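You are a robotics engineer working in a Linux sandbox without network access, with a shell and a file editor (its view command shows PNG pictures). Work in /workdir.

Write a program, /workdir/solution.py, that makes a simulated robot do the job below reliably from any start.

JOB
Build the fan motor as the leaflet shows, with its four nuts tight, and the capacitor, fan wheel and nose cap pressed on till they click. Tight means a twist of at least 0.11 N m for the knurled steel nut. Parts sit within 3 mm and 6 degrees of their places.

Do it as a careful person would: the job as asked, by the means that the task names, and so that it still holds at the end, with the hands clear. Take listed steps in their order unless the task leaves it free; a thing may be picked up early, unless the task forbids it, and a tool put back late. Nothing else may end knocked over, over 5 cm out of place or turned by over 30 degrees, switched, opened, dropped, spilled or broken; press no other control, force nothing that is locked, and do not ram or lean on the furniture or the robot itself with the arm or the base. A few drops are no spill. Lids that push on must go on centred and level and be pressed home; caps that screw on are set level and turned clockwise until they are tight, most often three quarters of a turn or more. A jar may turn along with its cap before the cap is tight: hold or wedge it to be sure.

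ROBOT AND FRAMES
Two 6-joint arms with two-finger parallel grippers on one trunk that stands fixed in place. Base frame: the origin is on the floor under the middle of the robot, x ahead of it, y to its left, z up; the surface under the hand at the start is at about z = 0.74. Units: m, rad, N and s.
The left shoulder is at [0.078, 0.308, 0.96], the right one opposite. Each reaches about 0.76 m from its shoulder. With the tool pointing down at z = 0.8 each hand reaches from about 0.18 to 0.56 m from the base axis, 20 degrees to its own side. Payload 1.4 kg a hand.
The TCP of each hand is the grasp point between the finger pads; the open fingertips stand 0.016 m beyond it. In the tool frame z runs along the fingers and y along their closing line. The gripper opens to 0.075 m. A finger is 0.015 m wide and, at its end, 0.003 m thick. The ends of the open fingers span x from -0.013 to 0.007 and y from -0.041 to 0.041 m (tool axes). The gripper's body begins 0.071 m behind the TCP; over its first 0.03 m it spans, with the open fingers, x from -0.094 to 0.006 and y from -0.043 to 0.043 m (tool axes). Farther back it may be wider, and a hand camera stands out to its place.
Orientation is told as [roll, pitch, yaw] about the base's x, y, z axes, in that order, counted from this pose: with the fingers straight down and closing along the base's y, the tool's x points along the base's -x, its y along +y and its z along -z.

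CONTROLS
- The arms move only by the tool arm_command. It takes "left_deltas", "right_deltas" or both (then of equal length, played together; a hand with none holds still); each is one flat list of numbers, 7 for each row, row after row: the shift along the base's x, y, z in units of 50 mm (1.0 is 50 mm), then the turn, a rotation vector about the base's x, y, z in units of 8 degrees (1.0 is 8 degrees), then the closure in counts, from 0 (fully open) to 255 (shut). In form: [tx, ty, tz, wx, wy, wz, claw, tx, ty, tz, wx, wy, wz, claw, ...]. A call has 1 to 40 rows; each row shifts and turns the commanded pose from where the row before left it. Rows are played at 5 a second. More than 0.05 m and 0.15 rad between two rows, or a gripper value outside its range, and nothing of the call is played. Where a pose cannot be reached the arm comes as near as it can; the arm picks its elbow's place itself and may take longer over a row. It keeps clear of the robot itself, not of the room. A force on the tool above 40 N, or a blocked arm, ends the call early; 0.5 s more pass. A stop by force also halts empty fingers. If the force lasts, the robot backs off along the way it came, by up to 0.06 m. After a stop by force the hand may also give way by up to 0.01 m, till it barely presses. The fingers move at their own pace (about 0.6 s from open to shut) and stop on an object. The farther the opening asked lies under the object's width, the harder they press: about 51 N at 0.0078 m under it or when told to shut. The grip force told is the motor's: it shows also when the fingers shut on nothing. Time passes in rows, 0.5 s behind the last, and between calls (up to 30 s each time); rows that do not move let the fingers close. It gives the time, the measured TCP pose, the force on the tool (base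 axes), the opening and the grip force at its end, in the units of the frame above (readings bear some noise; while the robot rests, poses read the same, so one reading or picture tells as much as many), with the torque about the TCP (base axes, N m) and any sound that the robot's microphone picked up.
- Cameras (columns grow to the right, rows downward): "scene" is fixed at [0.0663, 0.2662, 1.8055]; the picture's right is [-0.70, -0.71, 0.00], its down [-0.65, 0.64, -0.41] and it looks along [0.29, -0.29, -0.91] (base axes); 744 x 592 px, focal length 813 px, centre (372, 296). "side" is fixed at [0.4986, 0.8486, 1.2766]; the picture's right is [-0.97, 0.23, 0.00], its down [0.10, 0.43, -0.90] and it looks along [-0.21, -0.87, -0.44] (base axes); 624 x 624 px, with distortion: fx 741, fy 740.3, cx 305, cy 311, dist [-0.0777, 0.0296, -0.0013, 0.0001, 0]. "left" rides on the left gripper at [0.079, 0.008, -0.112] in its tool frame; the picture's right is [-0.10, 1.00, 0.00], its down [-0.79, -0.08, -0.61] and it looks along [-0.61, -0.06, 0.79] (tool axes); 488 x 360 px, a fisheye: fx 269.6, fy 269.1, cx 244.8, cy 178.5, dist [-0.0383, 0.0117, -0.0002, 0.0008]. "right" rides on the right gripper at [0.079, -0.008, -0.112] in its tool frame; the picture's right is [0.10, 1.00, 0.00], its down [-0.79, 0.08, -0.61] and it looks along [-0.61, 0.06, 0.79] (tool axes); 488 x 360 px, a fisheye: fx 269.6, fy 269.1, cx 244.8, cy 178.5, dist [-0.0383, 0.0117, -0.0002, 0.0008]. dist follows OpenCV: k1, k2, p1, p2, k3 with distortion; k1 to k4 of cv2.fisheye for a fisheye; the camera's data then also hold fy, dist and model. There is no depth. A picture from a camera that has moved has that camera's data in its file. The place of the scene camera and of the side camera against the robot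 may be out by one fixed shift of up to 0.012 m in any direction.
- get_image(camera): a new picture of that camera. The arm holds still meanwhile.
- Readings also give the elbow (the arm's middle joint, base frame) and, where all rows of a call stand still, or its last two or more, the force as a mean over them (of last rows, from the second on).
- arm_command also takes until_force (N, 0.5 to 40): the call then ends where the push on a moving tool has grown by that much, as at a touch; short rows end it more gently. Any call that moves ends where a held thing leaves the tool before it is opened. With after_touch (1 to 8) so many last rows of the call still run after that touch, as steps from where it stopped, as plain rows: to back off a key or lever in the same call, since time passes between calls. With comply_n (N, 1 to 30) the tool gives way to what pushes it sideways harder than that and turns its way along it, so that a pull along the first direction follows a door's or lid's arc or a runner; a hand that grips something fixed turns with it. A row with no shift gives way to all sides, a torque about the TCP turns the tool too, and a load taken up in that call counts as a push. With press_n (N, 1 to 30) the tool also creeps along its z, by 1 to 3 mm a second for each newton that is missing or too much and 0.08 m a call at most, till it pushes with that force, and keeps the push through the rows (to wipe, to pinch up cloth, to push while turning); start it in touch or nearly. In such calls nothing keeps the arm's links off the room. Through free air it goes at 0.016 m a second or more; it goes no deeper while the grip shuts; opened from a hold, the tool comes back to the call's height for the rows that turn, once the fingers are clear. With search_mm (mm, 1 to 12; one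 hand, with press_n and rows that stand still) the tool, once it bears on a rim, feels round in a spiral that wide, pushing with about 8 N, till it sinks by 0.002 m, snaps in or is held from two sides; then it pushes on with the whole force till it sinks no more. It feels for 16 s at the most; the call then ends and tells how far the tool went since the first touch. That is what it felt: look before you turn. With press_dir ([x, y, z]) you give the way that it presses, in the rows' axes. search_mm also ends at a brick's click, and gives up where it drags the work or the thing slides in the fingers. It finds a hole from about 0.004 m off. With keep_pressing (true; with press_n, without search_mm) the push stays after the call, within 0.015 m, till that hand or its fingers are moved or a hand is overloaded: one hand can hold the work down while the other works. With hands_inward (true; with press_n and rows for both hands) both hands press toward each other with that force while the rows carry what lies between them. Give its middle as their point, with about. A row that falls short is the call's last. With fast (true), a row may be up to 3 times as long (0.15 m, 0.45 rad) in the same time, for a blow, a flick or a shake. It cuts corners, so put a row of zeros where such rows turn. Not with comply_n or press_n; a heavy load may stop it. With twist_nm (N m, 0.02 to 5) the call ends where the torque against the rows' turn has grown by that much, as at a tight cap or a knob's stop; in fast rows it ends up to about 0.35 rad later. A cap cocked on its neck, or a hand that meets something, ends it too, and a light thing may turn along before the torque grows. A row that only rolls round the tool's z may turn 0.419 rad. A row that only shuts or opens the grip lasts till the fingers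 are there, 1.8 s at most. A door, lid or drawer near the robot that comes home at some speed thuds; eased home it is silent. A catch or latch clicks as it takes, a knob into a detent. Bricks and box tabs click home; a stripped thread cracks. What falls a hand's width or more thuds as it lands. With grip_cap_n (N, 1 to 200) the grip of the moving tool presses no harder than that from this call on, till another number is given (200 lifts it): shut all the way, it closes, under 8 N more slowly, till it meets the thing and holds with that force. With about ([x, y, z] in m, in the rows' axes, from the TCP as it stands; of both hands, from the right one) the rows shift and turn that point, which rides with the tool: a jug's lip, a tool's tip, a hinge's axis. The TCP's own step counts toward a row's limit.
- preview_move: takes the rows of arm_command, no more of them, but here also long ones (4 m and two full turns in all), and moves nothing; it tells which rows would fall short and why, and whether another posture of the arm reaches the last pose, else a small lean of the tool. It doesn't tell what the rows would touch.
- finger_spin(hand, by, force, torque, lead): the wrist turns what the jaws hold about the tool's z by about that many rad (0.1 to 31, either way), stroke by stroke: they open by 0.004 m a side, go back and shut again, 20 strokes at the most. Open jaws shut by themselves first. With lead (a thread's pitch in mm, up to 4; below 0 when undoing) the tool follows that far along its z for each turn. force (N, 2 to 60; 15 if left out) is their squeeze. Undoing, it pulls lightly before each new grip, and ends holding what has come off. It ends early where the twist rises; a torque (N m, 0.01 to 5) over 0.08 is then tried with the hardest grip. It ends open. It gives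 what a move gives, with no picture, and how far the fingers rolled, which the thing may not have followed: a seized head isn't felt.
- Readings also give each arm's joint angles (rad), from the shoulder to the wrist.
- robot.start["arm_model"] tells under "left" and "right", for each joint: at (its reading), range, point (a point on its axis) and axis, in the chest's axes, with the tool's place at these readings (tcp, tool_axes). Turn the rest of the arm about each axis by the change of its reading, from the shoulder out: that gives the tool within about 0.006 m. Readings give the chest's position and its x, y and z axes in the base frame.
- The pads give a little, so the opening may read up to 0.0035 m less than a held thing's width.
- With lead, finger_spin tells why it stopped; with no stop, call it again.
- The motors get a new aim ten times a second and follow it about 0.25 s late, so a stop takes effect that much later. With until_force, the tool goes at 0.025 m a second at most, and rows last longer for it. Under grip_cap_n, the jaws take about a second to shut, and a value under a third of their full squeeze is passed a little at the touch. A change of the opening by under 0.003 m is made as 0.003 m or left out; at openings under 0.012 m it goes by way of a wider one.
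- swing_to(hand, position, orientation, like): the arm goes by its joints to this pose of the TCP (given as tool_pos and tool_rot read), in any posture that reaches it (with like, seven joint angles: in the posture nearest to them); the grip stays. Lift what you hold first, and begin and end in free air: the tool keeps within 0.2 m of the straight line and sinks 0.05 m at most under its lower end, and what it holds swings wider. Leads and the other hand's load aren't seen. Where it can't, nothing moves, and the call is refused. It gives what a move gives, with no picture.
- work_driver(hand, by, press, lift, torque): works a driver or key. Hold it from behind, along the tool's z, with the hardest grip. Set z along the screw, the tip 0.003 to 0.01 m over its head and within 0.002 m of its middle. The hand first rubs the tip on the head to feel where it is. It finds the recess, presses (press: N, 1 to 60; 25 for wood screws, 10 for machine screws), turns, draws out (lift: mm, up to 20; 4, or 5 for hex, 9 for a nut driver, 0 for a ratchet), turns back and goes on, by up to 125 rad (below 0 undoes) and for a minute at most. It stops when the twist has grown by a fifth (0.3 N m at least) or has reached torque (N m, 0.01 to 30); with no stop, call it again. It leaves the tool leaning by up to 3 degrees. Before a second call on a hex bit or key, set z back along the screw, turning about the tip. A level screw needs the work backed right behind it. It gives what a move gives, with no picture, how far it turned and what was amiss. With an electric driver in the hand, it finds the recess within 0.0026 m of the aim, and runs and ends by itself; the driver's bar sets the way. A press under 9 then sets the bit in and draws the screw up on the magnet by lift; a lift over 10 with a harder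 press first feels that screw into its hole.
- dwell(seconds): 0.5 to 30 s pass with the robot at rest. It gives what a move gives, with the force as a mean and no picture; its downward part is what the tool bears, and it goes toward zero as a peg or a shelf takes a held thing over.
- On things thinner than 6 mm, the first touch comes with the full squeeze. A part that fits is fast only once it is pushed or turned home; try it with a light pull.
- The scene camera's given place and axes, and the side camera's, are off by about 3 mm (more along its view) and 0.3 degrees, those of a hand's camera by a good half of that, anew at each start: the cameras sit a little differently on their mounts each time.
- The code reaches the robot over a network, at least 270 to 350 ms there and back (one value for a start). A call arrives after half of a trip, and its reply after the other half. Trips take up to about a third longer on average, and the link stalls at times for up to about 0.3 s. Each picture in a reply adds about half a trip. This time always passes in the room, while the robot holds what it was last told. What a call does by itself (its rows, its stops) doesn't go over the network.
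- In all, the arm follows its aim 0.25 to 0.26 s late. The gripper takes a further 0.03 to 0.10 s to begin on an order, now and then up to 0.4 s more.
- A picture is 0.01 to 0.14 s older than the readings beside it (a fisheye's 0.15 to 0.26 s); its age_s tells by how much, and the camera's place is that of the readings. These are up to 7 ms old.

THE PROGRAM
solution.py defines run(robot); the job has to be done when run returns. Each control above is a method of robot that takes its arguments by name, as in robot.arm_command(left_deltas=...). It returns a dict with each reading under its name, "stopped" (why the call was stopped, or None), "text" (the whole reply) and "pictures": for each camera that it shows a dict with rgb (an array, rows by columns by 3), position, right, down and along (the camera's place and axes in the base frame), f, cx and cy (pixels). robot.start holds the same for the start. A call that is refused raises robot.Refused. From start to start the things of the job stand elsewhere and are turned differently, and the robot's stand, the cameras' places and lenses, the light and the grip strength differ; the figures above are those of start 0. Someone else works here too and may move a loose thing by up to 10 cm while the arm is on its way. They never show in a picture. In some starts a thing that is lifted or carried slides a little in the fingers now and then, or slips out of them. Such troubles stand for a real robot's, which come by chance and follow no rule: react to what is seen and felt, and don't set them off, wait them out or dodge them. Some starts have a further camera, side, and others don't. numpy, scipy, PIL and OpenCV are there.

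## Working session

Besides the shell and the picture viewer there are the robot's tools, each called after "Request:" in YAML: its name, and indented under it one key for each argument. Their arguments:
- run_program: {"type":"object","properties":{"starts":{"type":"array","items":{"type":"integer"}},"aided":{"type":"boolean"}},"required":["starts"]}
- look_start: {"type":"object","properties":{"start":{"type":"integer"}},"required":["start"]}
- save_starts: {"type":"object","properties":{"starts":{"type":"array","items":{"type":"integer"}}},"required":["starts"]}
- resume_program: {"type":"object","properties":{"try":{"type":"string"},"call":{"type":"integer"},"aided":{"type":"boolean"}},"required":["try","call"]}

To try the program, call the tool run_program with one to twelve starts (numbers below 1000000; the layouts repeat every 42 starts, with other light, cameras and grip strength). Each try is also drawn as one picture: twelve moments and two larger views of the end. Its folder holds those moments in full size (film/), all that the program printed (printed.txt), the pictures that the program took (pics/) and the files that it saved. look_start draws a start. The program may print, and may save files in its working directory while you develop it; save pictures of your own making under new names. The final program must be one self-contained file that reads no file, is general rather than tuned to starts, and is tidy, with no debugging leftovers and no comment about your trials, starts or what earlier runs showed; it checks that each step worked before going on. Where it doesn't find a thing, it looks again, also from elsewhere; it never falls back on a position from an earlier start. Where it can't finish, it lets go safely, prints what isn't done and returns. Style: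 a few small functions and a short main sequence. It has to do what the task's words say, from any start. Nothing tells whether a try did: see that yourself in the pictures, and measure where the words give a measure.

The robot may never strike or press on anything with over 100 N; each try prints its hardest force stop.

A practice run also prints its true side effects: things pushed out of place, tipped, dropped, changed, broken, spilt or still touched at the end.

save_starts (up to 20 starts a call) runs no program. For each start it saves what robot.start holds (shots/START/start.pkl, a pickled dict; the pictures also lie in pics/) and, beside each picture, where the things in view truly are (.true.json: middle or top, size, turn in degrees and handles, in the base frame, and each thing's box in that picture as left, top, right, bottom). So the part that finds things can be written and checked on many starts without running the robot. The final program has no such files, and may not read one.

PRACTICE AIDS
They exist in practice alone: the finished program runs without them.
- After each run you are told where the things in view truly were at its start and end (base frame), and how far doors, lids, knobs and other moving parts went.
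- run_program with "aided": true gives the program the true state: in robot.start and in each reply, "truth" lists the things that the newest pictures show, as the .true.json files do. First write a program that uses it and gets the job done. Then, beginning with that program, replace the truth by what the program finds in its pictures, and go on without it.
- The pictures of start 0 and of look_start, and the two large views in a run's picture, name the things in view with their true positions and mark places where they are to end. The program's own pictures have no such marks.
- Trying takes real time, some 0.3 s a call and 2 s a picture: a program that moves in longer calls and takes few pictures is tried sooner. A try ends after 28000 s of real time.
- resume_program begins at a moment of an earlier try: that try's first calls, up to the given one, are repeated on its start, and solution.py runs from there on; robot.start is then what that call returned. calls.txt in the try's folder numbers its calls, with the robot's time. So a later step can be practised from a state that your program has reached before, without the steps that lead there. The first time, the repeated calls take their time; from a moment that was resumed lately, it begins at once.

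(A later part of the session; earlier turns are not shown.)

```bash
cd /workdir && cat src/a_head.py src/b_shape.py src/c_vision.py
```

```text
"""Builds the fan motor of the leaflet with two arms, guided by their hand cameras.

All places are in the bench frame: its origin lies on the mat under the motor's shaft, x points
away from the robot, y to its left, z up. Sizes of parts are written in mm, all else is in m and rad.
"""
import itertools

import cv2
import numpy as np
from scipy.spatial import ConvexHull
from scipy.spatial.distance import cdist
from scipy.spatial.transform import Rotation

MM, DEG = 1e-3, np.pi / 180
X, Y, Z = np.eye(3)
RANDOM = np.random.default_rng(0)


class Trouble(Exception):
    """A step did not work."""


# ---------------------------------------------------------------- poses

def frame(shift=(0, 0, 0), turn=(0, 0, 0)):
    """The 4 x 4 pose with this shift and this rotation vector."""
    pose = np.eye(4)
    pose[:3, :3], pose[:3, 3] = cv2.Rodrigues(np.array(turn, float))[0], shift
    return pose


inv = np.linalg.inv


def carry(pose, points):
    return np.asarray(points) @ pose[:3, :3].T + pose[:3, 3]


def rotvec(pose):
    return Rotation.from_matrix(pose[:3, :3]).as_rotvec()


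def twist(step, centre):
    """The motion that turns by step[3:] about a centre and shifts by step[:3]."""
    return frame(centre + step[:3], step[3:]) @ frame(-centre)


def gap_between(goal, pose):
    """The shift and the turn that take pose to goal."""
    return np.r_[goal[:3, 3] - pose[:3, 3], rotvec(goal @ inv(pose))]


def skew(v):
    return np.cross(np.eye(3), v)


def unit(v):
    return v / (np.linalg.norm(v, axis=-1, keepdims=True) + 1e-12)


def size(v):
    return float(np.linalg.norm(v))


def spread(across, up, tilt, spin):
    """The covariance of a pose, from its doubts in mm and degrees."""
    return np.diag(np.square([across * MM, across * MM, up * MM, tilt * DEG, tilt * DEG, spin * DEG]))


# ---------------------------------------------------------------- shapes

PLAIN, UNSEEN = (0, 0, 0), None
DARK, LIGHT = (-0.33, -0.33, -0.33), (0.33, 0.33, 0.33)
WOOD, NOT_GREEN, RED, TEAL = (1, 0, -1), (1, -1, 0), (1, -0.5, -0.5), (-1, 0.5, 0.5)


class Solid:
    """A convex body with sample points along its edges.

    key is the way in which its colour differs from what surrounds it, so that only its outline is
    sought; with PLAIN any edge counts, with UNSEEN none.
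    """

    def __init__(self, corners, key):
        self.corners, self.key = np.array(corners, float) * MM, key
        hull = ConvexHull(self.corners)
        self.planes = hull.equations[np.unique(hull.equations.round(5), axis=0, return_index=True)[1]]
        self.centre = self.corners.mean(0)
        self.radius = np.linalg.norm(self.corners - self.centre, axis=1).max()
        rows = []
        for face, (corner, others) in enumerate(zip(hull.simplices, hull.neighbors)):
            for k, other in enumerate(others):
                normals = hull.equations[[face, other], :3]
                if face < other and normals[0] @ normals[1] < 0.9999:
                    a, b = self.corners[np.delete(corner, k)]
                    count = int(np.ceil(size(b - a) / (1.5 * MM if size(b - a) < 0.2 else 4 * MM)))
                    along = (np.arange(count)[:, None] + 0.5) / count
                    rows.append(np.c_[a + along * (b - a), np.tile(np.r_[(b - a) / count, normals.ravel()], (count, 1))])
        self.edges = np.vstack(rows).reshape(-1, 4, 3)  # point, step along the edge, normals of both faces
        self.volume, self.bulky = hull.volume, hull.volume / hull.area > 0.1 * MM
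        cell = (4 if self.radius < 0.06 else 10) * MM
        spaced = np.unique((self.edges[:, 0] / cell).round(), axis=0, return_index=True)[1]
        self.points = np.vstack([self.edges[spaced, 0], self.corners[:8]])

    def hides(self, eye, points):
        """Which of the points lie behind or in this body, seen from the eye."""
        rays = points - eye
        reach = np.clip(rays @ (self.centre - eye) / (rays * rays).sum(1), 0, 1)
        near = np.linalg.norm(eye + reach[:, None] * rays - self.centre, axis=1) < self.radius
        slope = rays[near] @ self.planes[:, :3].T + 1e-12
        meet = -(self.planes[:, :3] @ eye + self.planes[:, 3] + 0.03 * MM) / slope
        enter = np.where(slope < 0, meet, 0).max(1, initial=0)
        near[near] = enter < np.where(slope > 0, meet, 1).min(1, initial=1)
        return near


def box(xs, ys, zs, key):
    return Solid(list(itertools.product(xs, ys, zs)), key)


def lathe(profile, key, at=(0, 0)):
    """A round body about an upright axis, from its (radius, height) pairs."""
    angles = np.arange(28) * 2 * np.pi / 28
    return Solid([(at[0] + r * np.cos(a), at[1] + r * np.sin(a), z) for r, z in profile for a in angles], key)


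def rod(radius, low, high, key, at=(0, 0)):
    return lathe([(radius, low), (radius, high)], key, at)


def disc(radius, height, key, at=(0, 0)):
    """The mouth of a hole."""
    return rod(radius, height - 0.02, height + 0.02, key, at)


def hidden(bodies, eye, points):
    """Which points are hidden by the bodies, each a list of solids with its pose."""
    out = np.zeros(len(points), bool)
    for solids, pose in bodies:
        back = inv(pose)
        own_eye, own = carry(back, eye), carry(back, points)
        for solid in solids:
            out |= solid.hides(own_eye, own)
    return out


# ---------------------------------------------------------------- pictures

class View:
    """A hand camera's picture, with the camera's pose and the bodies that ride along with it."""

    def __init__(self, picture, pose, riders):
        self.lens, self.pose, self.riders = picture, pose, riders
        self.rgb = cv2.GaussianBlur(picture["rgb"].astype(np.float32), (0, 0), 0.6)
        if riders:
            self.balance()

    @property
    def eye(self):
        return self.pose[:3, 3]

    @property
    def hand(self):
        return [(solids, self.pose @ pose) for solids, pose in self.riders]

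    def balance(self):
        """Scales the colours so that the mat is a grey of 150."""
        points = np.mgrid[-0.18:0.1:0.01, -0.39:0.37:0.01, 0:1].reshape(3, -1).T
        points = points[self.shows(points)]
        points = points[~hidden(self.hand, self.eye, points)]
        if len(points) > 20:
            self.rgb *= (150 / (np.median(self.colours(self.project(points)), axis=0) + 1)).astype(np.float32)

    def project(self, points):
        own, lens = (points - self.eye) @ self.pose[:3, :3], self.lens
        off = np.hypot(own[..., 0], own[..., 1]) + 1e-12
        angle = np.minimum(np.arctan2(off, own[..., 2]), 1.5)
        bent = angle * np.polyval(np.r_[lens["dist"][::-1], 1], angle ** 2)
        return own[..., :2] * (bent / off)[..., None] * [lens["f"], lens["fy"]] + [lens["cx"], lens["cy"]]

    def rays(self, pixels):
        lens = self.lens
        flat = (np.asarray(pixels, float) - [lens["cx"], lens["cy"]]) / [lens["f"], lens["fy"]]
        bent = angle = np.linalg.norm(flat, axis=-1, keepdims=True)
        for _ in range(5):
            angle = bent / np.polyval(np.r_[lens["dist"][::-1], 1], angle ** 2)
        return np.concatenate([unit(flat) * np.sin(angle), np.cos(angle)], -1) @ self.pose[:3, :3].T

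    def shows(self, points):
        middle = np.array(self.rgb.shape[1::-1]) / 2
        off = self.project(points) - middle
        return (np.abs(off) < middle - 4).all(-1) & (np.linalg.norm(off, axis=-1) < 1.09 * middle[0])

    def colours(self, pixels):
        grid = pixels.astype(np.float32).reshape(len(pixels), -1, 2)
        found = cv2.remap(self.rgb, grid, None, cv2.INTER_LINEAR, borderMode=cv2.BORDER_REPLICATE)
        return found.reshape(*pixels.shape[:-1], 3)

    def outline(self, bodies, others):
        """Points some 3 pixels apart on the visible edges of the bodies, with their normals and keys."""
        placed = [(s, pose) for solids, pose in bodies for s in solids if s.key is not UNSEEN]
        edges = np.vstack([s.edges @ pose[:3, :3].T + np.outer((1, 0, 0, 0), pose[:3, 3]) for s, pose in placed])
        keys = np.vstack([np.tile(s.key, (len(s.edges), 1)) for s, _ in placed])
        points = edges[:, 0]
        facing = np.einsum("nkj,nj->nk", edges[:, 2:], self.eye - points) > 0
        crease = facing.all(1) & ((edges[:, 2] * edges[:, 3]).sum(1) < 0.6) & ~keys.any(1)
        keep = np.flatnonzero(((facing[:, 0] != facing[:, 1]) | crease) & self.shows(points))
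        along = self.project(points[keep] + edges[keep, 1]) - self.project(points[keep])
        spaced = np.diff(np.cumsum(np.linalg.norm(along, axis=1)) // 3, prepend=0) > 0
        keep, along = keep[spaced], along[spaced]
        seen = ~hidden(bodies + others + self.hand, self.eye, points[keep])
        keep, normals = keep[seen], unit(along[seen]) @ [[0, 1], [-1, 0]]
        outward = self.project(points[keep] + MM * (edges[keep, 2] + edges[keep, 3])) - self.project(points[keep])
        return points[keep], normals * np.where((normals * outward).sum(1) < 0, -1, 1)[:, None], keys[keep]

    def edges_near(self, points, normals, keys, reach):
        """The strongest colour steps along each normal: their offsets in pixels and their weights."""
        steps = np.arange(-reach - 1.5, reach + 1.6, 0.5)
        lines = self.project(points)[:, None] + steps[:, None] * normals[:, None]
        sideways = (normals @ [[0, 1], [-1, 0]])[:, None]
        colour = sum(self.colours(lines + k * sideways) for k in (-1.2, 0, 1.2)) / 3
        change = colour[:, :-4] - colour[:, 4:]
        light = change.mean(2, keepdims=True)
        plain = np.sqrt(light[..., 0] ** 2 + 4 * ((change - light) ** 2).sum(2))
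        strength = np.where(keys.any(1)[:, None], np.einsum("nsj,nj->ns", change, keys), plain)
        left, mid, right = strength[:, :-2], strength[:, 1:-1], strength[:, 2:]
        weight = np.where((mid >= left) & (mid > right) & (mid > 0), mid ** 2 / (mid ** 2 + 15 ** 2), 0)
        offset = steps[3:-3] + np.clip(0.25 * (left - right) / np.minimum(left - 2 * mid + right, -1e-6), -0.25, 0.25)
        best = np.argsort(-weight, axis=1)[:, :4]
        return np.take_along_axis(offset, best, 1), np.take_along_axis(weight, best, 1)


def best_step(slopes, offsets, weights, start, tries):
    """The step, in units of its doubt, that puts most outline points on edges; with its information."""
    steps = start + RANDOM.normal(size=(tries, 6)) * (np.arange(tries) > 0)[:, None]
    offsets = offsets + (slopes @ start)[:, None]
    widest = np.clip(0.5 * np.median(np.linalg.norm(slopes, axis=1)), 1.0, 5.0) if tries > 1 else 1.0
    trust = min(0.4, 4 / np.sqrt(len(slopes)))
    squares = (slopes[:, :, None] * slopes[:, None]).reshape(-1, 36)
    for k, width in enumerate(np.r_[np.geomspace(widest, 0.7, 7), 0.6, 0.6, 0.6]):
        miss = (offsets - (steps @ slopes.T)[..., None]).astype(np.float32)
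        match = weights * np.exp(-0.5 * (miss / np.float32(width)) ** 2)
        total = match.sum(2) + 0.3
        score = trust * np.log(total / 0.3).sum(1) - 0.5 * (steps ** 2).sum(1)
        keep = np.argsort(-score)[:32 - 3 * k]
        steps, miss, match, total = steps[keep], miss[keep], match[keep], total[keep]
        info = ((1 - 0.3 / total) @ squares).reshape(-1, 6, 6) * trust / width ** 2
        pull = ((match * miss).sum(2) / total) @ slopes * trust / width ** 2 - steps
        steps = steps + np.linalg.solve(info + np.eye(6), pull[..., None])[..., 0]
    return steps[0], info[0], total[0] - 0.3


class Fit:
    """The motion that lays some bodies on their edges in the views; doubt is its covariance about a centre.

    quality is the share of their visible outline that lies on edges, count the number of outline
    points, info the inverse covariance that the pictures alone give.
    """

    def __init__(self, views, bodies, doubt, centre, others=(), tries=300):
        self.motion, self.step, self.info, self.quality, self.count = np.eye(4), np.zeros(6), np.zeros((6, 6)), 0.0, 0
        root = np.linalg.cholesky(doubt)
        for first in (True, False, False):
            moved = [(solids, self.motion @ pose) for solids, pose in bodies]
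            rows = [self.measure(view, view.outline(moved, list(others)), centre, root, first) for view in views]
            if not any(rows):
                return
            slopes, offsets, weights = (np.vstack(column) for column in zip(*filter(None, rows)))
            step, info, match = best_step(slopes, offsets, weights, inv(root) @ self.step, tries if first else 1)
            self.step, self.info = root @ step, inv(root).T @ info @ inv(root)
            self.motion = twist(self.step, centre)
            self.quality, self.count = float(np.minimum(match, 1).mean()), len(match)

    def measure(self, view, outline, centre, root, wide):
        points, normals, keys = outline
        if len(points) < 4:
            return None
        pixels = view.project(points)
        slope = np.stack([((view.project(points + 1e-5 * a) - pixels) * normals).sum(1) / 1e-5 for a in np.eye(3)], 1)
        slopes = np.c_[slope, np.cross(points - centre - self.step[:3], slope)] @ root
        reach = np.clip(2.5 * np.percentile(np.linalg.norm(slopes, axis=1), 80) + 2, 3, 45) if wide else 3
        return (slopes, *view.edges_near(points, normals, keys, round(reach)))
```

```bash
cd /workdir && cat src/d_parts.py src/e_chain.py src/e_find.py
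```

```text
# ---------------------------------------------------------------- the bench, the hand and the parts

def slab(xs, zs, ys, key):
    """A body with a four-cornered side view."""
    return Solid([(x, y, z) for x, z in zip(xs, zs) for y in ys], key)


def finger(side):
    stations = [(16, 1.9, -5.5), (5, 4, -15), (-10, 6.5, -24.5), (-25, 12.4, -33.6), (-40, 18.7, -60), (-51, 23.1, -94),
                (-71, 24, -94)]
    return [Solid([(x, y, z) for z, thick, front in pair for x in (7, front) for y in (0, side * thick)],
                  DARK if pair[1][0] > -45 else UNSEEN) for pair in zip(stations, stations[1:])]


def blade(angle):
    corners = [(r, side * half, z) for r, half in ((11, 8.4), (74.3, 30.9)) for side in (-1, 1) for z in (-0.6, 0.6)]
    return Solid(carry(frame((0, 0, 8), Z * angle) @ frame(turn=X * 12.5 * DEG), corners), TEAL)


STUDS = [(21, -30), (21, 30), (-21, 30), (-21, -30)]
MAT = (-194.5, 114.2), (-408, 389)
TABLE = -0.011
BENCH = [
    box(*MAT, (-11, -1), NOT_GREEN), box((-230, 400), (-900, 430), (-40, -11), UNSEEN),
    slab((135.7, 136.7, 280.3, 281.3), (-11, -11, 254, 254), (-222.7, 202.9), LIGHT),
    box((150, 350), (215, 420), (-11, 110), UNSEEN), box((150, 350), (-520, -235), (-11, 110), UNSEEN),
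    box((-61.5, -18.5), (-165.5, -144.5), (0, 7.2), DARK),
    rod(13.9, 0, 14.2, WOOD, (-60, 250)), rod(11, 0, 8, WOOD, (-10, 140)), rod(12, 0, 5, WOOD, (10, -315)),
    *[box((s * 42, s * 50.3), ys, (0, 6.6), WOOD) for s in (-1, 1) for ys in ((-84, -65.5), (31.5, 50))],
    *[box((s * 21.7, s * 40.3), ys, (0, 6.6), WOOD) for s in (-1, 1) for ys in ((-94.1, -85.8), (51.8, 60.1))],
]
BASE = [
    box((-41, 41), (-85, 51), (0, 9), PLAIN), box((-40.5, -27.5), (-20, 20), (9, 9.1), LIGHT),
    rod(13, 9, 17, PLAIN), disc(9, 17, PLAIN),
    box((-21.4, 21.4), (-78.4, -57.6), (9, 25), PLAIN), box((-18.8, 18.8), (-75.8, -60.2), (24.98, 25.02), DARK),
    *[lathe([(5.9, 9), (5.2, 35.8)], PLAIN, at) for at in STUDS], *[rod(2.12, 35.8, 82, PLAIN, at) for at in STUDS],
]
TRUNK = [box((-82, 163), (-433, 433), (794, 857), UNSEEN), rod(45, 857, 1800, UNSEEN),  # in the robot's frame
         *[rod(55, 857, 1020, UNSEEN, (65, y)) for y in (-300, 300)]]
FINGERS = {side: finger(side) for side in (-1, 1)}
PALM = [box((-94, 8), (-48, 48), (-104, -66), UNSEEN), rod(34, -200, -104, UNSEEN, (-44, 0))]
CAMERA = [box((70, 102), (-24, 24), (-139, -105), UNSEEN), box((-10, 70), (-12, 12), (-134, -118), UNSEEN)]
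MOUNTS = {"left": frame((0.0790, 0.0078, -0.1119), (-0.4963, -0.5475, 1.6016)),
          "right": frame((0.0790, -0.0077, -0.1134), (-0.5333, -0.4839, 1.4154))}
ROUND = 24


def hand(opening):
    """The gripper's bodies in the tool frame."""
    return [(FINGERS[side], frame(Y * side * opening / 2)) for side in (-1, 1)] + [(PALM, np.eye(4))]


class Kind:
    """A sort of part, modelled upright with its origin under its middle.

    tint: its colour where the mat's is a grey of 150. grips: width, height and closing axis (None if
    round) of each place to hold it by. seats: where such parts belong in the motor. depth: their way
    down from the first touch. drop: how far above its seat one is let go. turns: how many turns about
    its axis look alike. tilts: how it can rest.
    """

    def __init__(self, name, solids, tint, grips, seats, depth, drop=0, turns=ROUND, tilts=(0, 90)):
        self.name, self.solids, self.tint, self.turns, self.tilts = name, solids, tint, turns, tilts
        self.grips = [(width * MM, height * MM, axis) for width, height, axis in grips]
        self.seats, self.depth, self.drop = [frame(np.array(seat) * MM) for seat in seats], depth * MM, drop * MM
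        self.corners = np.vstack([solid.corners for solid in solids])
        self.radius, self.height = np.linalg.norm(self.corners[:, :2], axis=1).max(), self.corners[:, 2].max()
        self.middle = max(solids, key=lambda solid: solid.volume).centre


BUSH = Kind("bronze bush", [lathe([(7.7, 0), (7.7, 15), (7.1, 16)], WOOD), disc(4.5, 16, DARK)], (125, 88, 40),
            [(15.5, 14, None)], [(0, 0, 10)], 7, 2)
FELT = Kind("felt ring", [rod(15.4, 0, 5.5, PLAIN), disc(8.8, 5.5, DARK)], (175, 168, 125),
            [(30.5, 4, None)], [(0, 0, 18)], 8, 3, tilts=(0,))
CAPACITOR = Kind("capacitor", [box((-18, 18), (-7.1, 7.1), (7, 33), DARK)]
                 + [box((x - 3.1, x + 3.1), (-0.4, 0.4), (0, 7), LIGHT) for x in (-10, 10)], (42, 42, 46),
                 [(36, 25, X), (14.2, 27, Y)], [(0, -68, 10)], 15, turns=2, tilts=(0, 70, 90, 110))
CORE = Kind("core", [box((-28.9, 28.9), (-37.9, 37.9), (9, 27), PLAIN), rod(27, 27, 36, WOOD), rod(27, 0, 9, WOOD),
                     disc(18.9, 36, PLAIN)] + [disc(2.9, 27, DARK, at) for at in STUDS], (130, 65, 28),
            [(58, 20, X), (54, 34, None)], [(0, 0, 27)], 46, 1, turns=2, tilts=(0,))
ROTOR = Kind("rotor", [rod(3.9, 0, 92, PLAIN), rod(2.9, 92, 123.5, PLAIN), rod(6.9, 14, 22, PLAIN),
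                       lathe([(14.5, 22), (16.5, 24.5), (16.5, 43), (14.5, 45.5)], PLAIN)], None,
             [(7.8, 84, None)], [(0, 0, 12)], 51, 1)
SLEEVE = Kind("sleeve", [rod(5.9, 0, 17.7, DARK), disc(2.6, 17.7, DARK)], (34, 34, 37),
              [(11.8, 14, None)], [(*at, 54) for at in STUDS], 28, 2)
COLLAR = Kind("red collar", [rod(7.1, 0, 13, RED), disc(4.3, 13, DARK)], (125, 40, 38),
              [(14.2, 9, None)], [(0, 0, 57.5)], 78, 4)
PLATE = Kind("bearing plate", [box((-29, 29), (-38, 38), (0, 3.3), PLAIN), rod(10.7, 3.3, 15.6, PLAIN), disc(7.2, 15.6, WOOD),
                               disc(4.4, 15.65, DARK)] + [disc(2.85, 3.3, DARK, at) for at in STUDS], None,
             [(21.4, 11.5, None)], [(0, 0, 72)], 63.5, 1, turns=2, tilts=(0,))
NUT = Kind("nut", [rod(7.6, 2.4, 13.7, PLAIN), rod(5.5, 0, 2.4, PLAIN), disc(2.4, 13.7, DARK), disc(2.4, 0, DARK)], None,
           [(15, 8, None)], [(*at, 75.3) for at in STUDS], 7, tilts=(0, 90, 180))
FAN = Kind("fan wheel", [rod(15.6, 0, 26, TEAL), disc(2.9, 26, DARK)] + [blade((k * 120 - 90) * DEG) for k in range(3)],
           (61, 151, 166), [(31, 20, None)], [(0, 0, 103)], 32, turns=3, tilts=(0,))
NOSE = Kind("nose cap", [lathe([(11.8, 0), (11.8, 8), (10.9, 13), (8.6, 17.3), (5, 20.3), (1, 21.5)], PLAIN),
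                         disc(2.9, 0, DARK)], None, [(23, 8, None)], [(0, 0, 129)], 6, tilts=(0, 90, 180))
STEPS = [BUSH, CAPACITOR, FELT, CORE, ROTOR, COLLAR, SLEEVE, PLATE, NUT, FAN, NOSE]


class Part:
    """One part and where it is. seat is its place in the motor once it is there."""

    def __init__(self, kind, pose):
        self.kind, self.pose, self.seat = kind, pose, None

    @property
    def body(self):
        return self.kind.solids, self.pose

    @property
    def middle(self):
        return carry(self.pose, self.kind.middle)


class Obstacles:
    """Bodies gathered so that their distance from others is quickly found."""

    def __init__(self, bodies):
        placed = [(solid, pose) for solids, pose in bodies for solid in solids if solid.bulky]
        self.planes = [solid.planes @ inv(pose) for solid, pose in placed]
        self.centres = np.array([carry(pose, solid.centre) for solid, pose in placed])
        self.radii = np.array([solid.radius for solid, _ in placed])
        self.points = np.vstack([carry(pose, solid.points) for solid, pose in placed])

    def gaps(self, points):
        near = cdist(self.centres, points) < self.radii[:, None] + 0.02
        return [(points[near[k]] @ self.planes[k][:, :3].T + self.planes[k][:, 3]).max(1).min()
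                for k in np.flatnonzero(near.any(1))]

    def gaps_to(self, other, pose):
        """The gaps, up to 2 cm, between these solids and the other ones, were those at this pose."""
        return np.minimum([0.02] + self.gaps(carry(pose, other.points)) + other.gaps(carry(inv(pose), self.points)), 0.02)


# ---------------------------------------------------------------- an arm's joints

LINKS = [frame(shift) for shift in ((0, 0, 0), (0.02, 0, 0), (0, 0, 0.264), (0.245, 0, 0.06), (0.074, 0, 0), (0, 0, 0))]
AXES = np.array([Z, Y, Y, Y, Z, X])
FLANGE = frame((0.1663, 0, -0.044), Y * np.pi / 2)
LIMITS = np.array([(-2.0, 2.0), (-1.5, 2.0), (-1.15, 1.46), (-1.52, 1.52), (-1.5, 1.5), (-2.04, 2.04)])
MASSES = np.array([0, 0, 1.2, 0.75, 0.55, 0.35, 0.6])  # lumped at the joints and in the hand, kg


def chain(angles):
    """The poses of the six joints and of the tool, seen from the shoulder."""
    poses = [np.eye(4)]
    for link, axis, angle in zip(LINKS, AXES, angles):
        poses.append(poses[-1] @ link @ frame(turn=axis * angle))
    return np.array(poses[1:] + [poses[-1] @ FLANGE])


def angles_for(tools):
    """The joint angles that give these tool poses."""
    wrists = tools @ inv(FLANGE)
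    yaw = np.arctan2(wrists[..., 1, 3], wrists[..., 0, 3])
    cos, sin = np.cos(yaw)[..., None], np.sin(yaw)[..., None]
    x, y, z = cos * wrists[..., 0, :] + sin * wrists[..., 1, :], cos * wrists[..., 1, :] - sin * wrists[..., 0, :], wrists[..., 2, :]
    pitch, swing = np.arctan2(-z[..., 0], x[..., 0]), np.arcsin(np.clip(y[..., 0], -1, 1))
    out, up = x[..., 3] - 0.02 - 0.074 * np.cos(pitch), z[..., 3] + 0.074 * np.sin(pitch)
    upper, lower = size(LINKS[2][:3, 3]), size(LINKS[3][:3, 3])
    bend = np.arccos(np.clip((out ** 2 + up ** 2 - upper ** 2 - lower ** 2) / (2 * upper * lower), -1, 1))
    shoulder = np.arctan2(out, up) - np.arctan2(lower * np.sin(bend), upper + lower * np.cos(bend))
    elbow = bend - np.arctan2(0.245, 0.06)
    return np.stack([yaw, shoulder, elbow, pitch - shoulder - elbow, swing, np.arctan2(-y[..., 2], y[..., 1])], -1)


def leeway(angles):
    """How far the joints stay from their limits."""
    return np.minimum(angles - LIMITS[:, 0], LIMITS[:, 1] - angles).min(-1)


def weight_torques(angles):
    poses = chain(angles)
    places = np.vstack([poses[:6, :3, 3], carry(poses[6], (-0.04, 0, -0.09))])
    return np.array([np.cross(MASSES[k:] @ (places[k:] - places[k]), -9.81 * Z) @ poses[k, :3, :3] @ AXES[k]
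                     for k in range(6)])
# ---------------------------------------------------------------- finding parts

GRID = np.moveaxis(np.mgrid[-0.24:0.13:0.002, -0.52:0.42:0.002, 0:1][..., 0], 0, -1)
STANDS = {FELT: frame((-0.01, 0.14, 0.008)), PLATE: frame((0.06, -0.17, 0.01)), CAPACITOR: frame((-0.04, -0.155, 0.002))}


def floor_at(points):
    """The height of the mat, or of the table beside it."""
    low, high = np.array(MAT).T * MM
    return np.where(((points[..., :2] > low) & (points[..., :2] < high)).all(-1), 0, TABLE)


def likeness(colours, tint):
    """How close colours are to a tint; without one, their brightness."""
    ratio = np.log((colours + 15) / (np.array(tint or (150, 150, 150), np.float32) + 15))
    light = ratio.mean(-1)
    return np.exp(-(light / 0.5) ** 2 - ((ratio - light[..., None]) ** 2).sum(-1) / 0.25 ** 2) if tint else light


def bare(view, known):
    """The pixels of a view that show the mat or the table and none of the known bodies."""
    height, width = view.rgb.shape[:2]
    rays = view.rays(np.moveaxis(np.mgrid[1.5:height:4, 1.5:width:4][::-1], 0, -1))
    ends, below = (view.eye + rays * (view.eye[2] - z) / np.maximum(-rays[..., 2:], 0.1) for z in (0, TABLE))
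    free = ((below > GRID[0, 0]) & (below < GRID[-1, -1]))[..., :2].all(-1) & (rays[..., 2] < -0.1)
    free[free] = ~hidden(view.hand + known, view.eye, ends[free])
    return cv2.erode(cv2.resize(free.astype(np.float32), (width, height)), np.ones((5, 5)))


def spots(views, kind, known):
    """The places where a patch of this kind's size and colour stands out, best first."""
    points = GRID + Z * (floor_at(GRID)[..., None] + kind.middle[2])
    width, maps = 0.6 * kind.radius / 0.002, []
    for view in views:
        pixels = view.project(points).astype(np.float32)
        seen = cv2.erode(view.shows(points) * np.floor(cv2.remap(bare(view, known), pixels, None, cv2.INTER_NEAREST)), None)
        dx, dy = np.gradient(likeness(view.colours(pixels), kind.tint))
        share, xx, yy, xy = (cv2.GaussianBlur(seen * m, (0, 0), width) for m in (1, dx * dx, dy * dy, dx * dy))
        weight = share ** 2 / np.linalg.norm(points - view.eye, axis=-1) ** 4
        maps.append((weight * np.sqrt(np.abs(xx + yy - np.hypot(xx - yy, 2 * xy)) / (share + 0.05)), weight))
    total, weight = np.sum(maps, axis=0)
    score = total / (weight + 10)
    peaks = (score == cv2.dilate(score, np.ones((2 * round(width) + 1,) * 2))) & (score > 0)
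    return points[peaks][np.argsort(-score[peaks])]


def rests(kind, spot):
    """The poses in which a part may rest at a spot, each with its doubt."""
    reach = 2.5 + 0.1 * kind.radius / MM
    loose = kind in (FELT, PLATE, FAN, CAPACITOR)
    lean = 12 if kind is CAPACITOR else 3 if loose else 0.5
    floors = set(floor_at(spot + 0.4 * kind.radius * np.array([X, -X, Y, -Y])))
    for tilt, floor in itertools.product(kind.tilts, floors):
        turns = 1 if tilt % 180 else kind.turns
        for yaw in np.arange(0, 359 / turns, 45 if tilt % 180 else 30):
            pose = frame(turn=Z * yaw * DEG) @ frame(turn=X * tilt * DEG) @ frame(-kind.middle)
            pose[:3, 3] += (*spot[:2], floor - carry(pose, kind.corners)[:, 2].min())
            yield pose, spread(reach, 4 if loose else 0.5, lean, 20 if turns < ROUND else 0.1)


def match(views, kind, guesses, known):
    """How well a part of this kind fits the best of these guesses, and the part."""
    best = (0, None)
    for pose, doubt in guesses:
        middle = carry(pose, kind.middle)
        near = [v for v in views if v.shows(middle) and not hidden(v.hand, v.eye, middle[None])[0]]
        fit = Fit(sorted(near, key=lambda v: size(v.eye - middle))[:4], [(kind.solids, pose)], doubt, middle, known, 100)
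        best = max(best, (fit.quality * fit.count / (fit.count + 10), Part(kind, fit.motion @ pose)), key=lambda b: b[0])
    return best


def seek(views, kind, count, known):
    """Up to so many parts of a kind that the views show beside the known bodies."""
    if kind in STANDS:
        quality, part = match(views, kind, [(STANDS[kind], spread(2, 1, 2, 5))], known)
        if quality > 0.4:
            part.q=quality
            return [part]
    found = []
    for spot in spots(views, kind, known)[:count + 7]:
        if sum(q > 0.45 for q, _ in found) < count and all(size((spot - p.middle)[:2]) > 2 * kind.radius for _, p in found):
            quality, part = match(views, kind, rests(kind, spot), known)
            if quality > 0.3:
                found.append((quality, part)); part.q=quality
    return [part for _, part in sorted(found, key=lambda f: -f[0])[:count]]
```

```bash
cd /workdir && cat src/f_arm.py src/g_cell.py
```

```text
# ---------------------------------------------------------------- an arm that learns its own errors

DOWN = np.diag([-1.0, 1.0, -1.0, 1.0])
WIDEST = 0.0752
ERRORS = np.array([
    (0.025, 0.025, 0.006, 0.015, 0.015, 0.02),  # the robot's stand against the bench
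    (0.015, 0.015, 0.02, 0.045, 0.045, 0.035),  # the joints' zeros
    (1e-5, 0.001, 0.001, 0.008, 0.02, 1e-5),  # their give under the arm's weight, per N m
    (0.001, 0.001, 0.001, 0.003, 0.003, 0.003),  # the hand against the last joint
    (0.0025, 0.001, 0.0012, 0.002, 0.002, 0.002),  # play, which changes as the joints move
]).ravel()
PLAY = np.array([0.006, 0.05, 0.05, 0.08, 0.08, 0.08])  # the travel over which it changes


class Arm:
    """One arm. Readings and aims are in the robot's frame, tool poses in the bench frame."""

    def __init__(self, robot, side):
        self.robot, self.side, self.mount = robot, side, MOUNTS[side]
        self.shoulder = frame((0.06, 0.3 if side == "left" else -0.3, 0.96))
        self.stand, self.errors, self.doubt = np.eye(4), np.zeros(30), np.diag(ERRORS ** 2)
        self.claw, self.part, self.hold, self.angles, self.lead = 0, None, None, None, np.zeros(6)
        self.read(robot.start)
        self.aim = self.reading
        fingers = Fit([View(robot.start["pictures"][side], self.mount, [])], hand(self.opening), spread(1.5, 1.5, 0.2, 0.2),
                      self.mount[:3, 3])
        self.mount = inv(fingers.motion) @ self.mount

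    def read(self, reply):
        self.reading = frame(reply[self.side + "_tool_pos"])
        self.reading[:3, :3] = Rotation.from_euler("xyz", reply[self.side + "_tool_rot"]).as_matrix() @ DOWN[:3, :3]
        self.opening, self.reply = reply[self.side + "_finger_gap"], reply
        angles = angles_for(inv(self.shoulder) @ self.reading)
        if self.angles is not None:
            self.forget(np.maximum(np.abs(angles - self.angles) - 0.001, 0) / PLAY)
        self.angles = angles

    def forget(self, share):
        """Makes the play in the joints uncertain again."""
        keep = np.r_[np.ones(24), np.exp(-share * np.ones(6))]
        self.errors = self.errors * keep
        self.doubt = self.doubt * np.outer(keep, keep) + np.diag((1 - keep ** 2) * ERRORS ** 2)

    def tool_at(self, angles, errors=None):
        """Where the tool truly is at these readings of the joints."""
        stand, zero, give, flange, play = (self.errors if errors is None else errors).reshape(5, 6)
        bent = chain(angles + zero + play + give * weight_torques(angles))[6]
        return frame(stand[:3], stand[3:]) @ self.stand @ self.shoulder @ bent @ frame(flange[:3], flange[3:])

    def angles_to(self, tools, near=None):
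        """The readings of the joints at which the tool truly has these poses."""
        stand, zero, give, flange, play = self.errors.reshape(5, 6)
        bent = angles_for(inv(self.footing @ self.shoulder) @ tools @ inv(frame(flange[:3], flange[3:])))
        return bent - zero - play - give * weight_torques(bent - zero if near is None else near)

    @property
    def footing(self):
        return frame(self.errors[:3], self.errors[3:6]) @ self.stand

    @property
    def tool(self):
        return self.tool_at(self.angles)

    def riders(self):
        """The bodies that move with the tool, in its frame."""
        return hand(self.opening) + [(CAMERA, np.eye(4))] + self.load()

    def load(self):
        return [(self.part.kind.solids, self.hold)] if self.part else []

    def view(self, picture=None):
        picture = picture or self.robot.get_image(camera=self.side)["pictures"][self.side]
        riders = [(solids, inv(self.mount) @ pose) for solids, pose in hand(self.opening)]
        return View(picture, self.tool @ self.mount, riders)

    def locate(self, view, bodies, others=(), tries=400):
        """Fits known bodies to the view; gives the fit and the errors of the arm that follow from it."""
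        tool = self.tool
        slopes = np.array([gap_between(self.tool_at(self.angles, self.errors + 1e-5 * e), tool)
                           for e in np.eye(30)]).T * 1e5
        doubt = slopes @ self.doubt @ slopes.T
        wide = 2 * doubt + spread(0.5, 0.5, 0.15, 0.15)
        fit = Fit([view], bodies, wide, tool[:3, 3], others, tries)
        gain = self.doubt @ slopes.T @ inv(np.eye(6) + fit.info @ (doubt + spread(0.1, 0.1, 0.05, 0.05)))
        pull = (fit.info + inv(wide)) @ gap_between(inv(fit.motion) @ tool, tool)
        return fit, (self.errors + gain @ pull, self.doubt - gain @ fit.info @ slopes @ self.doubt)

    def play(self, aims, **options):
        """Plays rows through these aims; tells whether the arm was stopped."""
        rows = []
        for aim in aims:
            step = gap_between(aim, self.aim)
            rows.append([*step[:3] / 0.05, *step[3:] / (8 * DEG), self.claw])
            self.aim = aim
        for first in range(0, len(rows), 40):
            deltas = [float(value) for row in rows[first:first + 40] for value in row]
            self.read(self.robot.arm_command(**{self.side + "_deltas": deltas}, **options))
            if self.reply["stopped"]:
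                self.aim = self.reading
                return True
        return False

    def aim_for(self, angles):
        return self.shoulder @ chain(angles + self.lead)[6]

    def aims_through(self, stops, pace):
        """Aims along a path through these joint angles, at a share of the top speed."""
        aims, last = [], self.angles
        for stop in stops:
            fine = [self.aim_for(last + (stop - last) * k / 8) for k in range(9)]
            steps = np.array([gap_between(b, a) for a, b in zip(fine, fine[1:])]).reshape(8, 2, 3)
            count = max(1, int(np.ceil(8 * (np.linalg.norm(steps, axis=2) / (0.045 * pace, 0.135)).max())))
            aims += [self.aim_for(last + (stop - last) * (k + 1) / count) for k in range(count)]
            last = stop
        return aims

    def go(self, goal, pace=0.3, **options):
        """Moves the tool straight to a pose."""
        tool = self.tool
        step = gap_between(goal, tool)
        count = int(size(step[:3]) / 0.015 + size(step[3:]) / 0.1) + 1
        stops = [self.angles_to(twist(step * (k + 1) / count, tool[:3, 3]) @ tool) for k in range(count)]
        if leeway(np.array(stops)).min() < 0:
            raise Trouble("a place is out of reach")
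        return self.play(self.aims_through(stops, pace), **options)

    def settle(self, goal, within, tries=4):
        """Goes to a pose in free air, and learns how far the aim has to lead the tool there."""
        for _ in range(tries):
            if self.go(goal):
                raise Trouble("the hand met something")
            miss = gap_between(goal, self.tool)
            self.lead = self.lead + (self.angles_to(goal) - self.angles) * (0.8 if size(miss[:3]) > 3 * MM else 0.4)
            if size(miss[:2]) < within and abs(miss[2]) < MM:
                return
        if size(miss[:3]) > 4 * MM:
            raise Trouble("the arm does not get there")

    def press(self, force, way, seconds=1.0, **options):
        """Pushes along a way with a force."""
        ahead = self.shoulder @ chain(self.angles_to(frame(0.01 * way) @ self.tool))[6]
        way = unit(ahead[:3, 3] - self.reading[:3, 3]).tolist()
        self.play([self.aim] * round(5 * seconds), press_n=force, press_dir=way, **options)

    def open_to(self, opening):
        self.claw = round(255 * float(np.clip(1 - opening / WIDEST, 0, 1)))


# ---------------------------------------------------------------- the work place

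EXTREMES = np.array([(0.102, y, -0.105, 1) for y in (-0.024, 0.024)] + [(-0.094, 0, -0.051, 1)])


def hand_poses(point, headings, leans):
    """Tool poses at a point, for all these headings and forward leans of the fingers."""
    return np.array([frame(point, Z * heading) @ frame(turn=-Y * lean) @ DOWN for heading in headings for lean in leans])


def raised(poses, height):
    return frame(Z * height) @ poses


def strain(arm, tools, lean=22 * DEG):
    """How awkward these tool poses are for the arm; infinite where it cannot take them."""
    angles = arm.angles_to(tools, near=arm.angles)
    room, tilt = leeway(angles), np.arccos(np.clip(-tools[..., 2, 2], -1, 1))
    cost = (np.maximum(0.3 - room, 0) / 0.15) ** 2 + ((tilt - lean) / (20 * DEG)) ** 2 + angles ** 2 @ (0.3, 0, 0, 0, 0.5, 0.2)
    lowest = (tools[..., 2, :] @ EXTREMES.T).min(-1)
    return np.where((room > 0.04) & (lowest > TABLE), cost, np.inf)


class Cell:
    """The robot at its bench, with all that is known about the parts."""

    def __init__(self, robot):
        self.robot, self.arms = robot, [Arm(robot, side) for side in MOUNTS]
        self.parts, self.motor, self.views = [], np.eye(4), []

    def built(self):
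        return [(BASE, self.motor)] + [(p.kind.solids, self.motor @ p.seat) for p in self.parts if p.seat is not None]

    def loose(self):
        return [p for p in self.parts if p.seat is None and all(p is not arm.part for arm in self.arms)]

    def bodies(self, but=None):
        return [(BENCH, np.eye(4))] + self.built() + [p.body for p in self.loose() if p is not but]

    def obstacles(self, arm, but=None):
        other = self.other(arm)
        return Obstacles(self.bodies(but) + [(TRUNK, arm.footing)] + [(s, other.tool @ p) for s, p in other.riders()])

    def other(self, arm):
        return self.arms[arm is self.arms[0]]

    def find_bench(self):
        """Finds the bench in front of the robot, in the first pictures."""
        for arm in self.arms:
            found = []
            for x, y in itertools.product(np.arange(0.30, 0.65, 0.08), np.arange(-0.25, 0.1, 0.08)):
                arm.stand = frame((-x, -y, -0.74 + TABLE))
                fit, state = arm.locate(arm.view(self.robot.start["pictures"][arm.side]), self.bodies())
                found.append((fit.quality * min(fit.count, 300), arm.stand, state))
            _, arm.stand, (arm.errors, arm.doubt) = max(found, key=lambda f: f[0])

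    def look(self, arm):
        """Takes a picture and learns from it where the hand is."""
        view = arm.view()
        others = [p.body for p in self.loose()] + [(s, arm.tool @ p) for s, p in arm.load()]
        fit, state = arm.locate(view, [(BENCH, np.eye(4))] + self.built(), others)
        if fit.quality > 0.3:
            arm.errors, arm.doubt = state
            view.pose = arm.tool @ arm.mount
        return view

    def travel(self, arm, goal):
        """Takes the hand to a pose, over all that is in the way."""
        self.park(self.other(arm))
        self.cross(arm, goal)

    def cross(self, arm, goal):
        start, world, riders = arm.tool, self.obstacles(arm), Obstacles(arm.riders())
        ends = [world.gaps_to(riders, pose).min() for pose in (start, goal)]
        wanted = min(0.015, min(ends) - MM)
        level = max(start[2, 3], goal[2, 3])
        if size(goal[:2, 3] - start[:2, 3]) > 0.06:
            tallest = max([0.04] + [carry(p.pose, p.kind.corners)[:, 2].max() for p in self.loose()])
            level = max(level, tallest + 0.025 + start[2, 3] - carry(start, riders.points)[:, 2].min())
        best = (-np.inf, None)
        for top in level + np.arange(0, 0.2, 0.025):
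            up, down = ([arm.angles_to(raised(pose, h)) for h in np.linspace(0, top - pose[2, 3], 2 + int((top - pose[2, 3]) / 0.04))]
                        for pose in (start, goal))
            stops = np.clip(up[1:] + down[::-1], LIMITS[:, 0] + 0.02, LIMITS[:, 1] - 0.02)
            way = np.vstack([np.linspace(a, b, 2 + int(size(b - a) / 0.06))[1:] for a, b in zip([arm.angles, *stops], stops)])
            best = max(best, (min(world.gaps_to(riders, arm.tool_at(q)).min() for q in way), stops), key=lambda b: b[0])
            if best[0] >= wanted:
                break
        log('   cross ends',np.round(np.array(ends)*1000,1),'way %.1f top %.3f'%(best[0]*1000,top))
        if best[0] < min(wanted, 2 * MM) or ends[1] < 0:
            raise Trouble("there is no free way")
        if arm.play(arm.aims_through(best[1], 0.6)):
            raise Trouble("the hand met something on its way")

    def park(self, arm):
        side = np.sign(arm.shoulder[1, 3])
        goal = arm.footing @ hand_poses((0.27, side * 0.44, 1.0), [side * 0.5], [0.15])[0]
        if size(goal[:3, 3] - arm.tool[:3, 3]) > 0.03:
            self.cross(arm, goal)

    def look_at(self, point, arms=None, turn=0.0):
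        """A view down on a point from a safe height; with turn, from one side."""
        tools = hand_poses(point, np.arange(-12, 12) * 15 * DEG, np.arange(-10, 45, 5) * DEG)
        sight = tools[:, :3, :3] @ (-0.31, 0, 0.95)
        eye = tools[:, :3, :3] @ (0.079, 0, -0.112)
        tools[:, :3, 3] += sight * (np.maximum(0.18 + eye[:, 2:], 0.1) - point[2]) / sight[:, 2:] - eye
        best = (np.inf, None, None)
        for arm in arms or self.arms:
            world, riders = self.obstacles(arm), Obstacles(arm.riders())
            cost = strain(arm, tools, 0) + (arm.angles_to(tools, arm.angles)[:, 5] - turn) ** 2
            for k in np.argsort(cost)[:40]:
                if cost[k] < best[0] and world.gaps_to(riders, tools[k]).min() > 0.019:
                    best = (cost[k], arm, tools[k])
        if best[1] is None:
            raise Trouble("no hand can look there")
        self.travel(*best[1:])
        return self.look(best[1])

    def survey(self, turn):
        """Looks over the whole bench for all parts that are not yet in the motor."""
        rows = zip((0.32, 0.17, 0.02, -0.13, -0.28, -0.43), itertools.cycle([(-0.15, 0.03), (0.03, -0.15)]))
        self.views = [self.look_at(np.array([x, y, 0]), turn=turn) for y, xs in rows for x in xs]
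        self.parts = [p for p in self.parts if p.seat is not None]
        for kind in PLATE, FELT, FAN, CORE, BUSH, COLLAR, SLEEVE, CAPACITOR, ROTOR, NUT, NOSE:
            count = len(kind.seats) - sum(p.kind is kind for p in self.parts)
            if count:
                self.parts += seek(self.views, kind, count, self.bodies() + [(TRUNK, self.arms[0].footing)])
```

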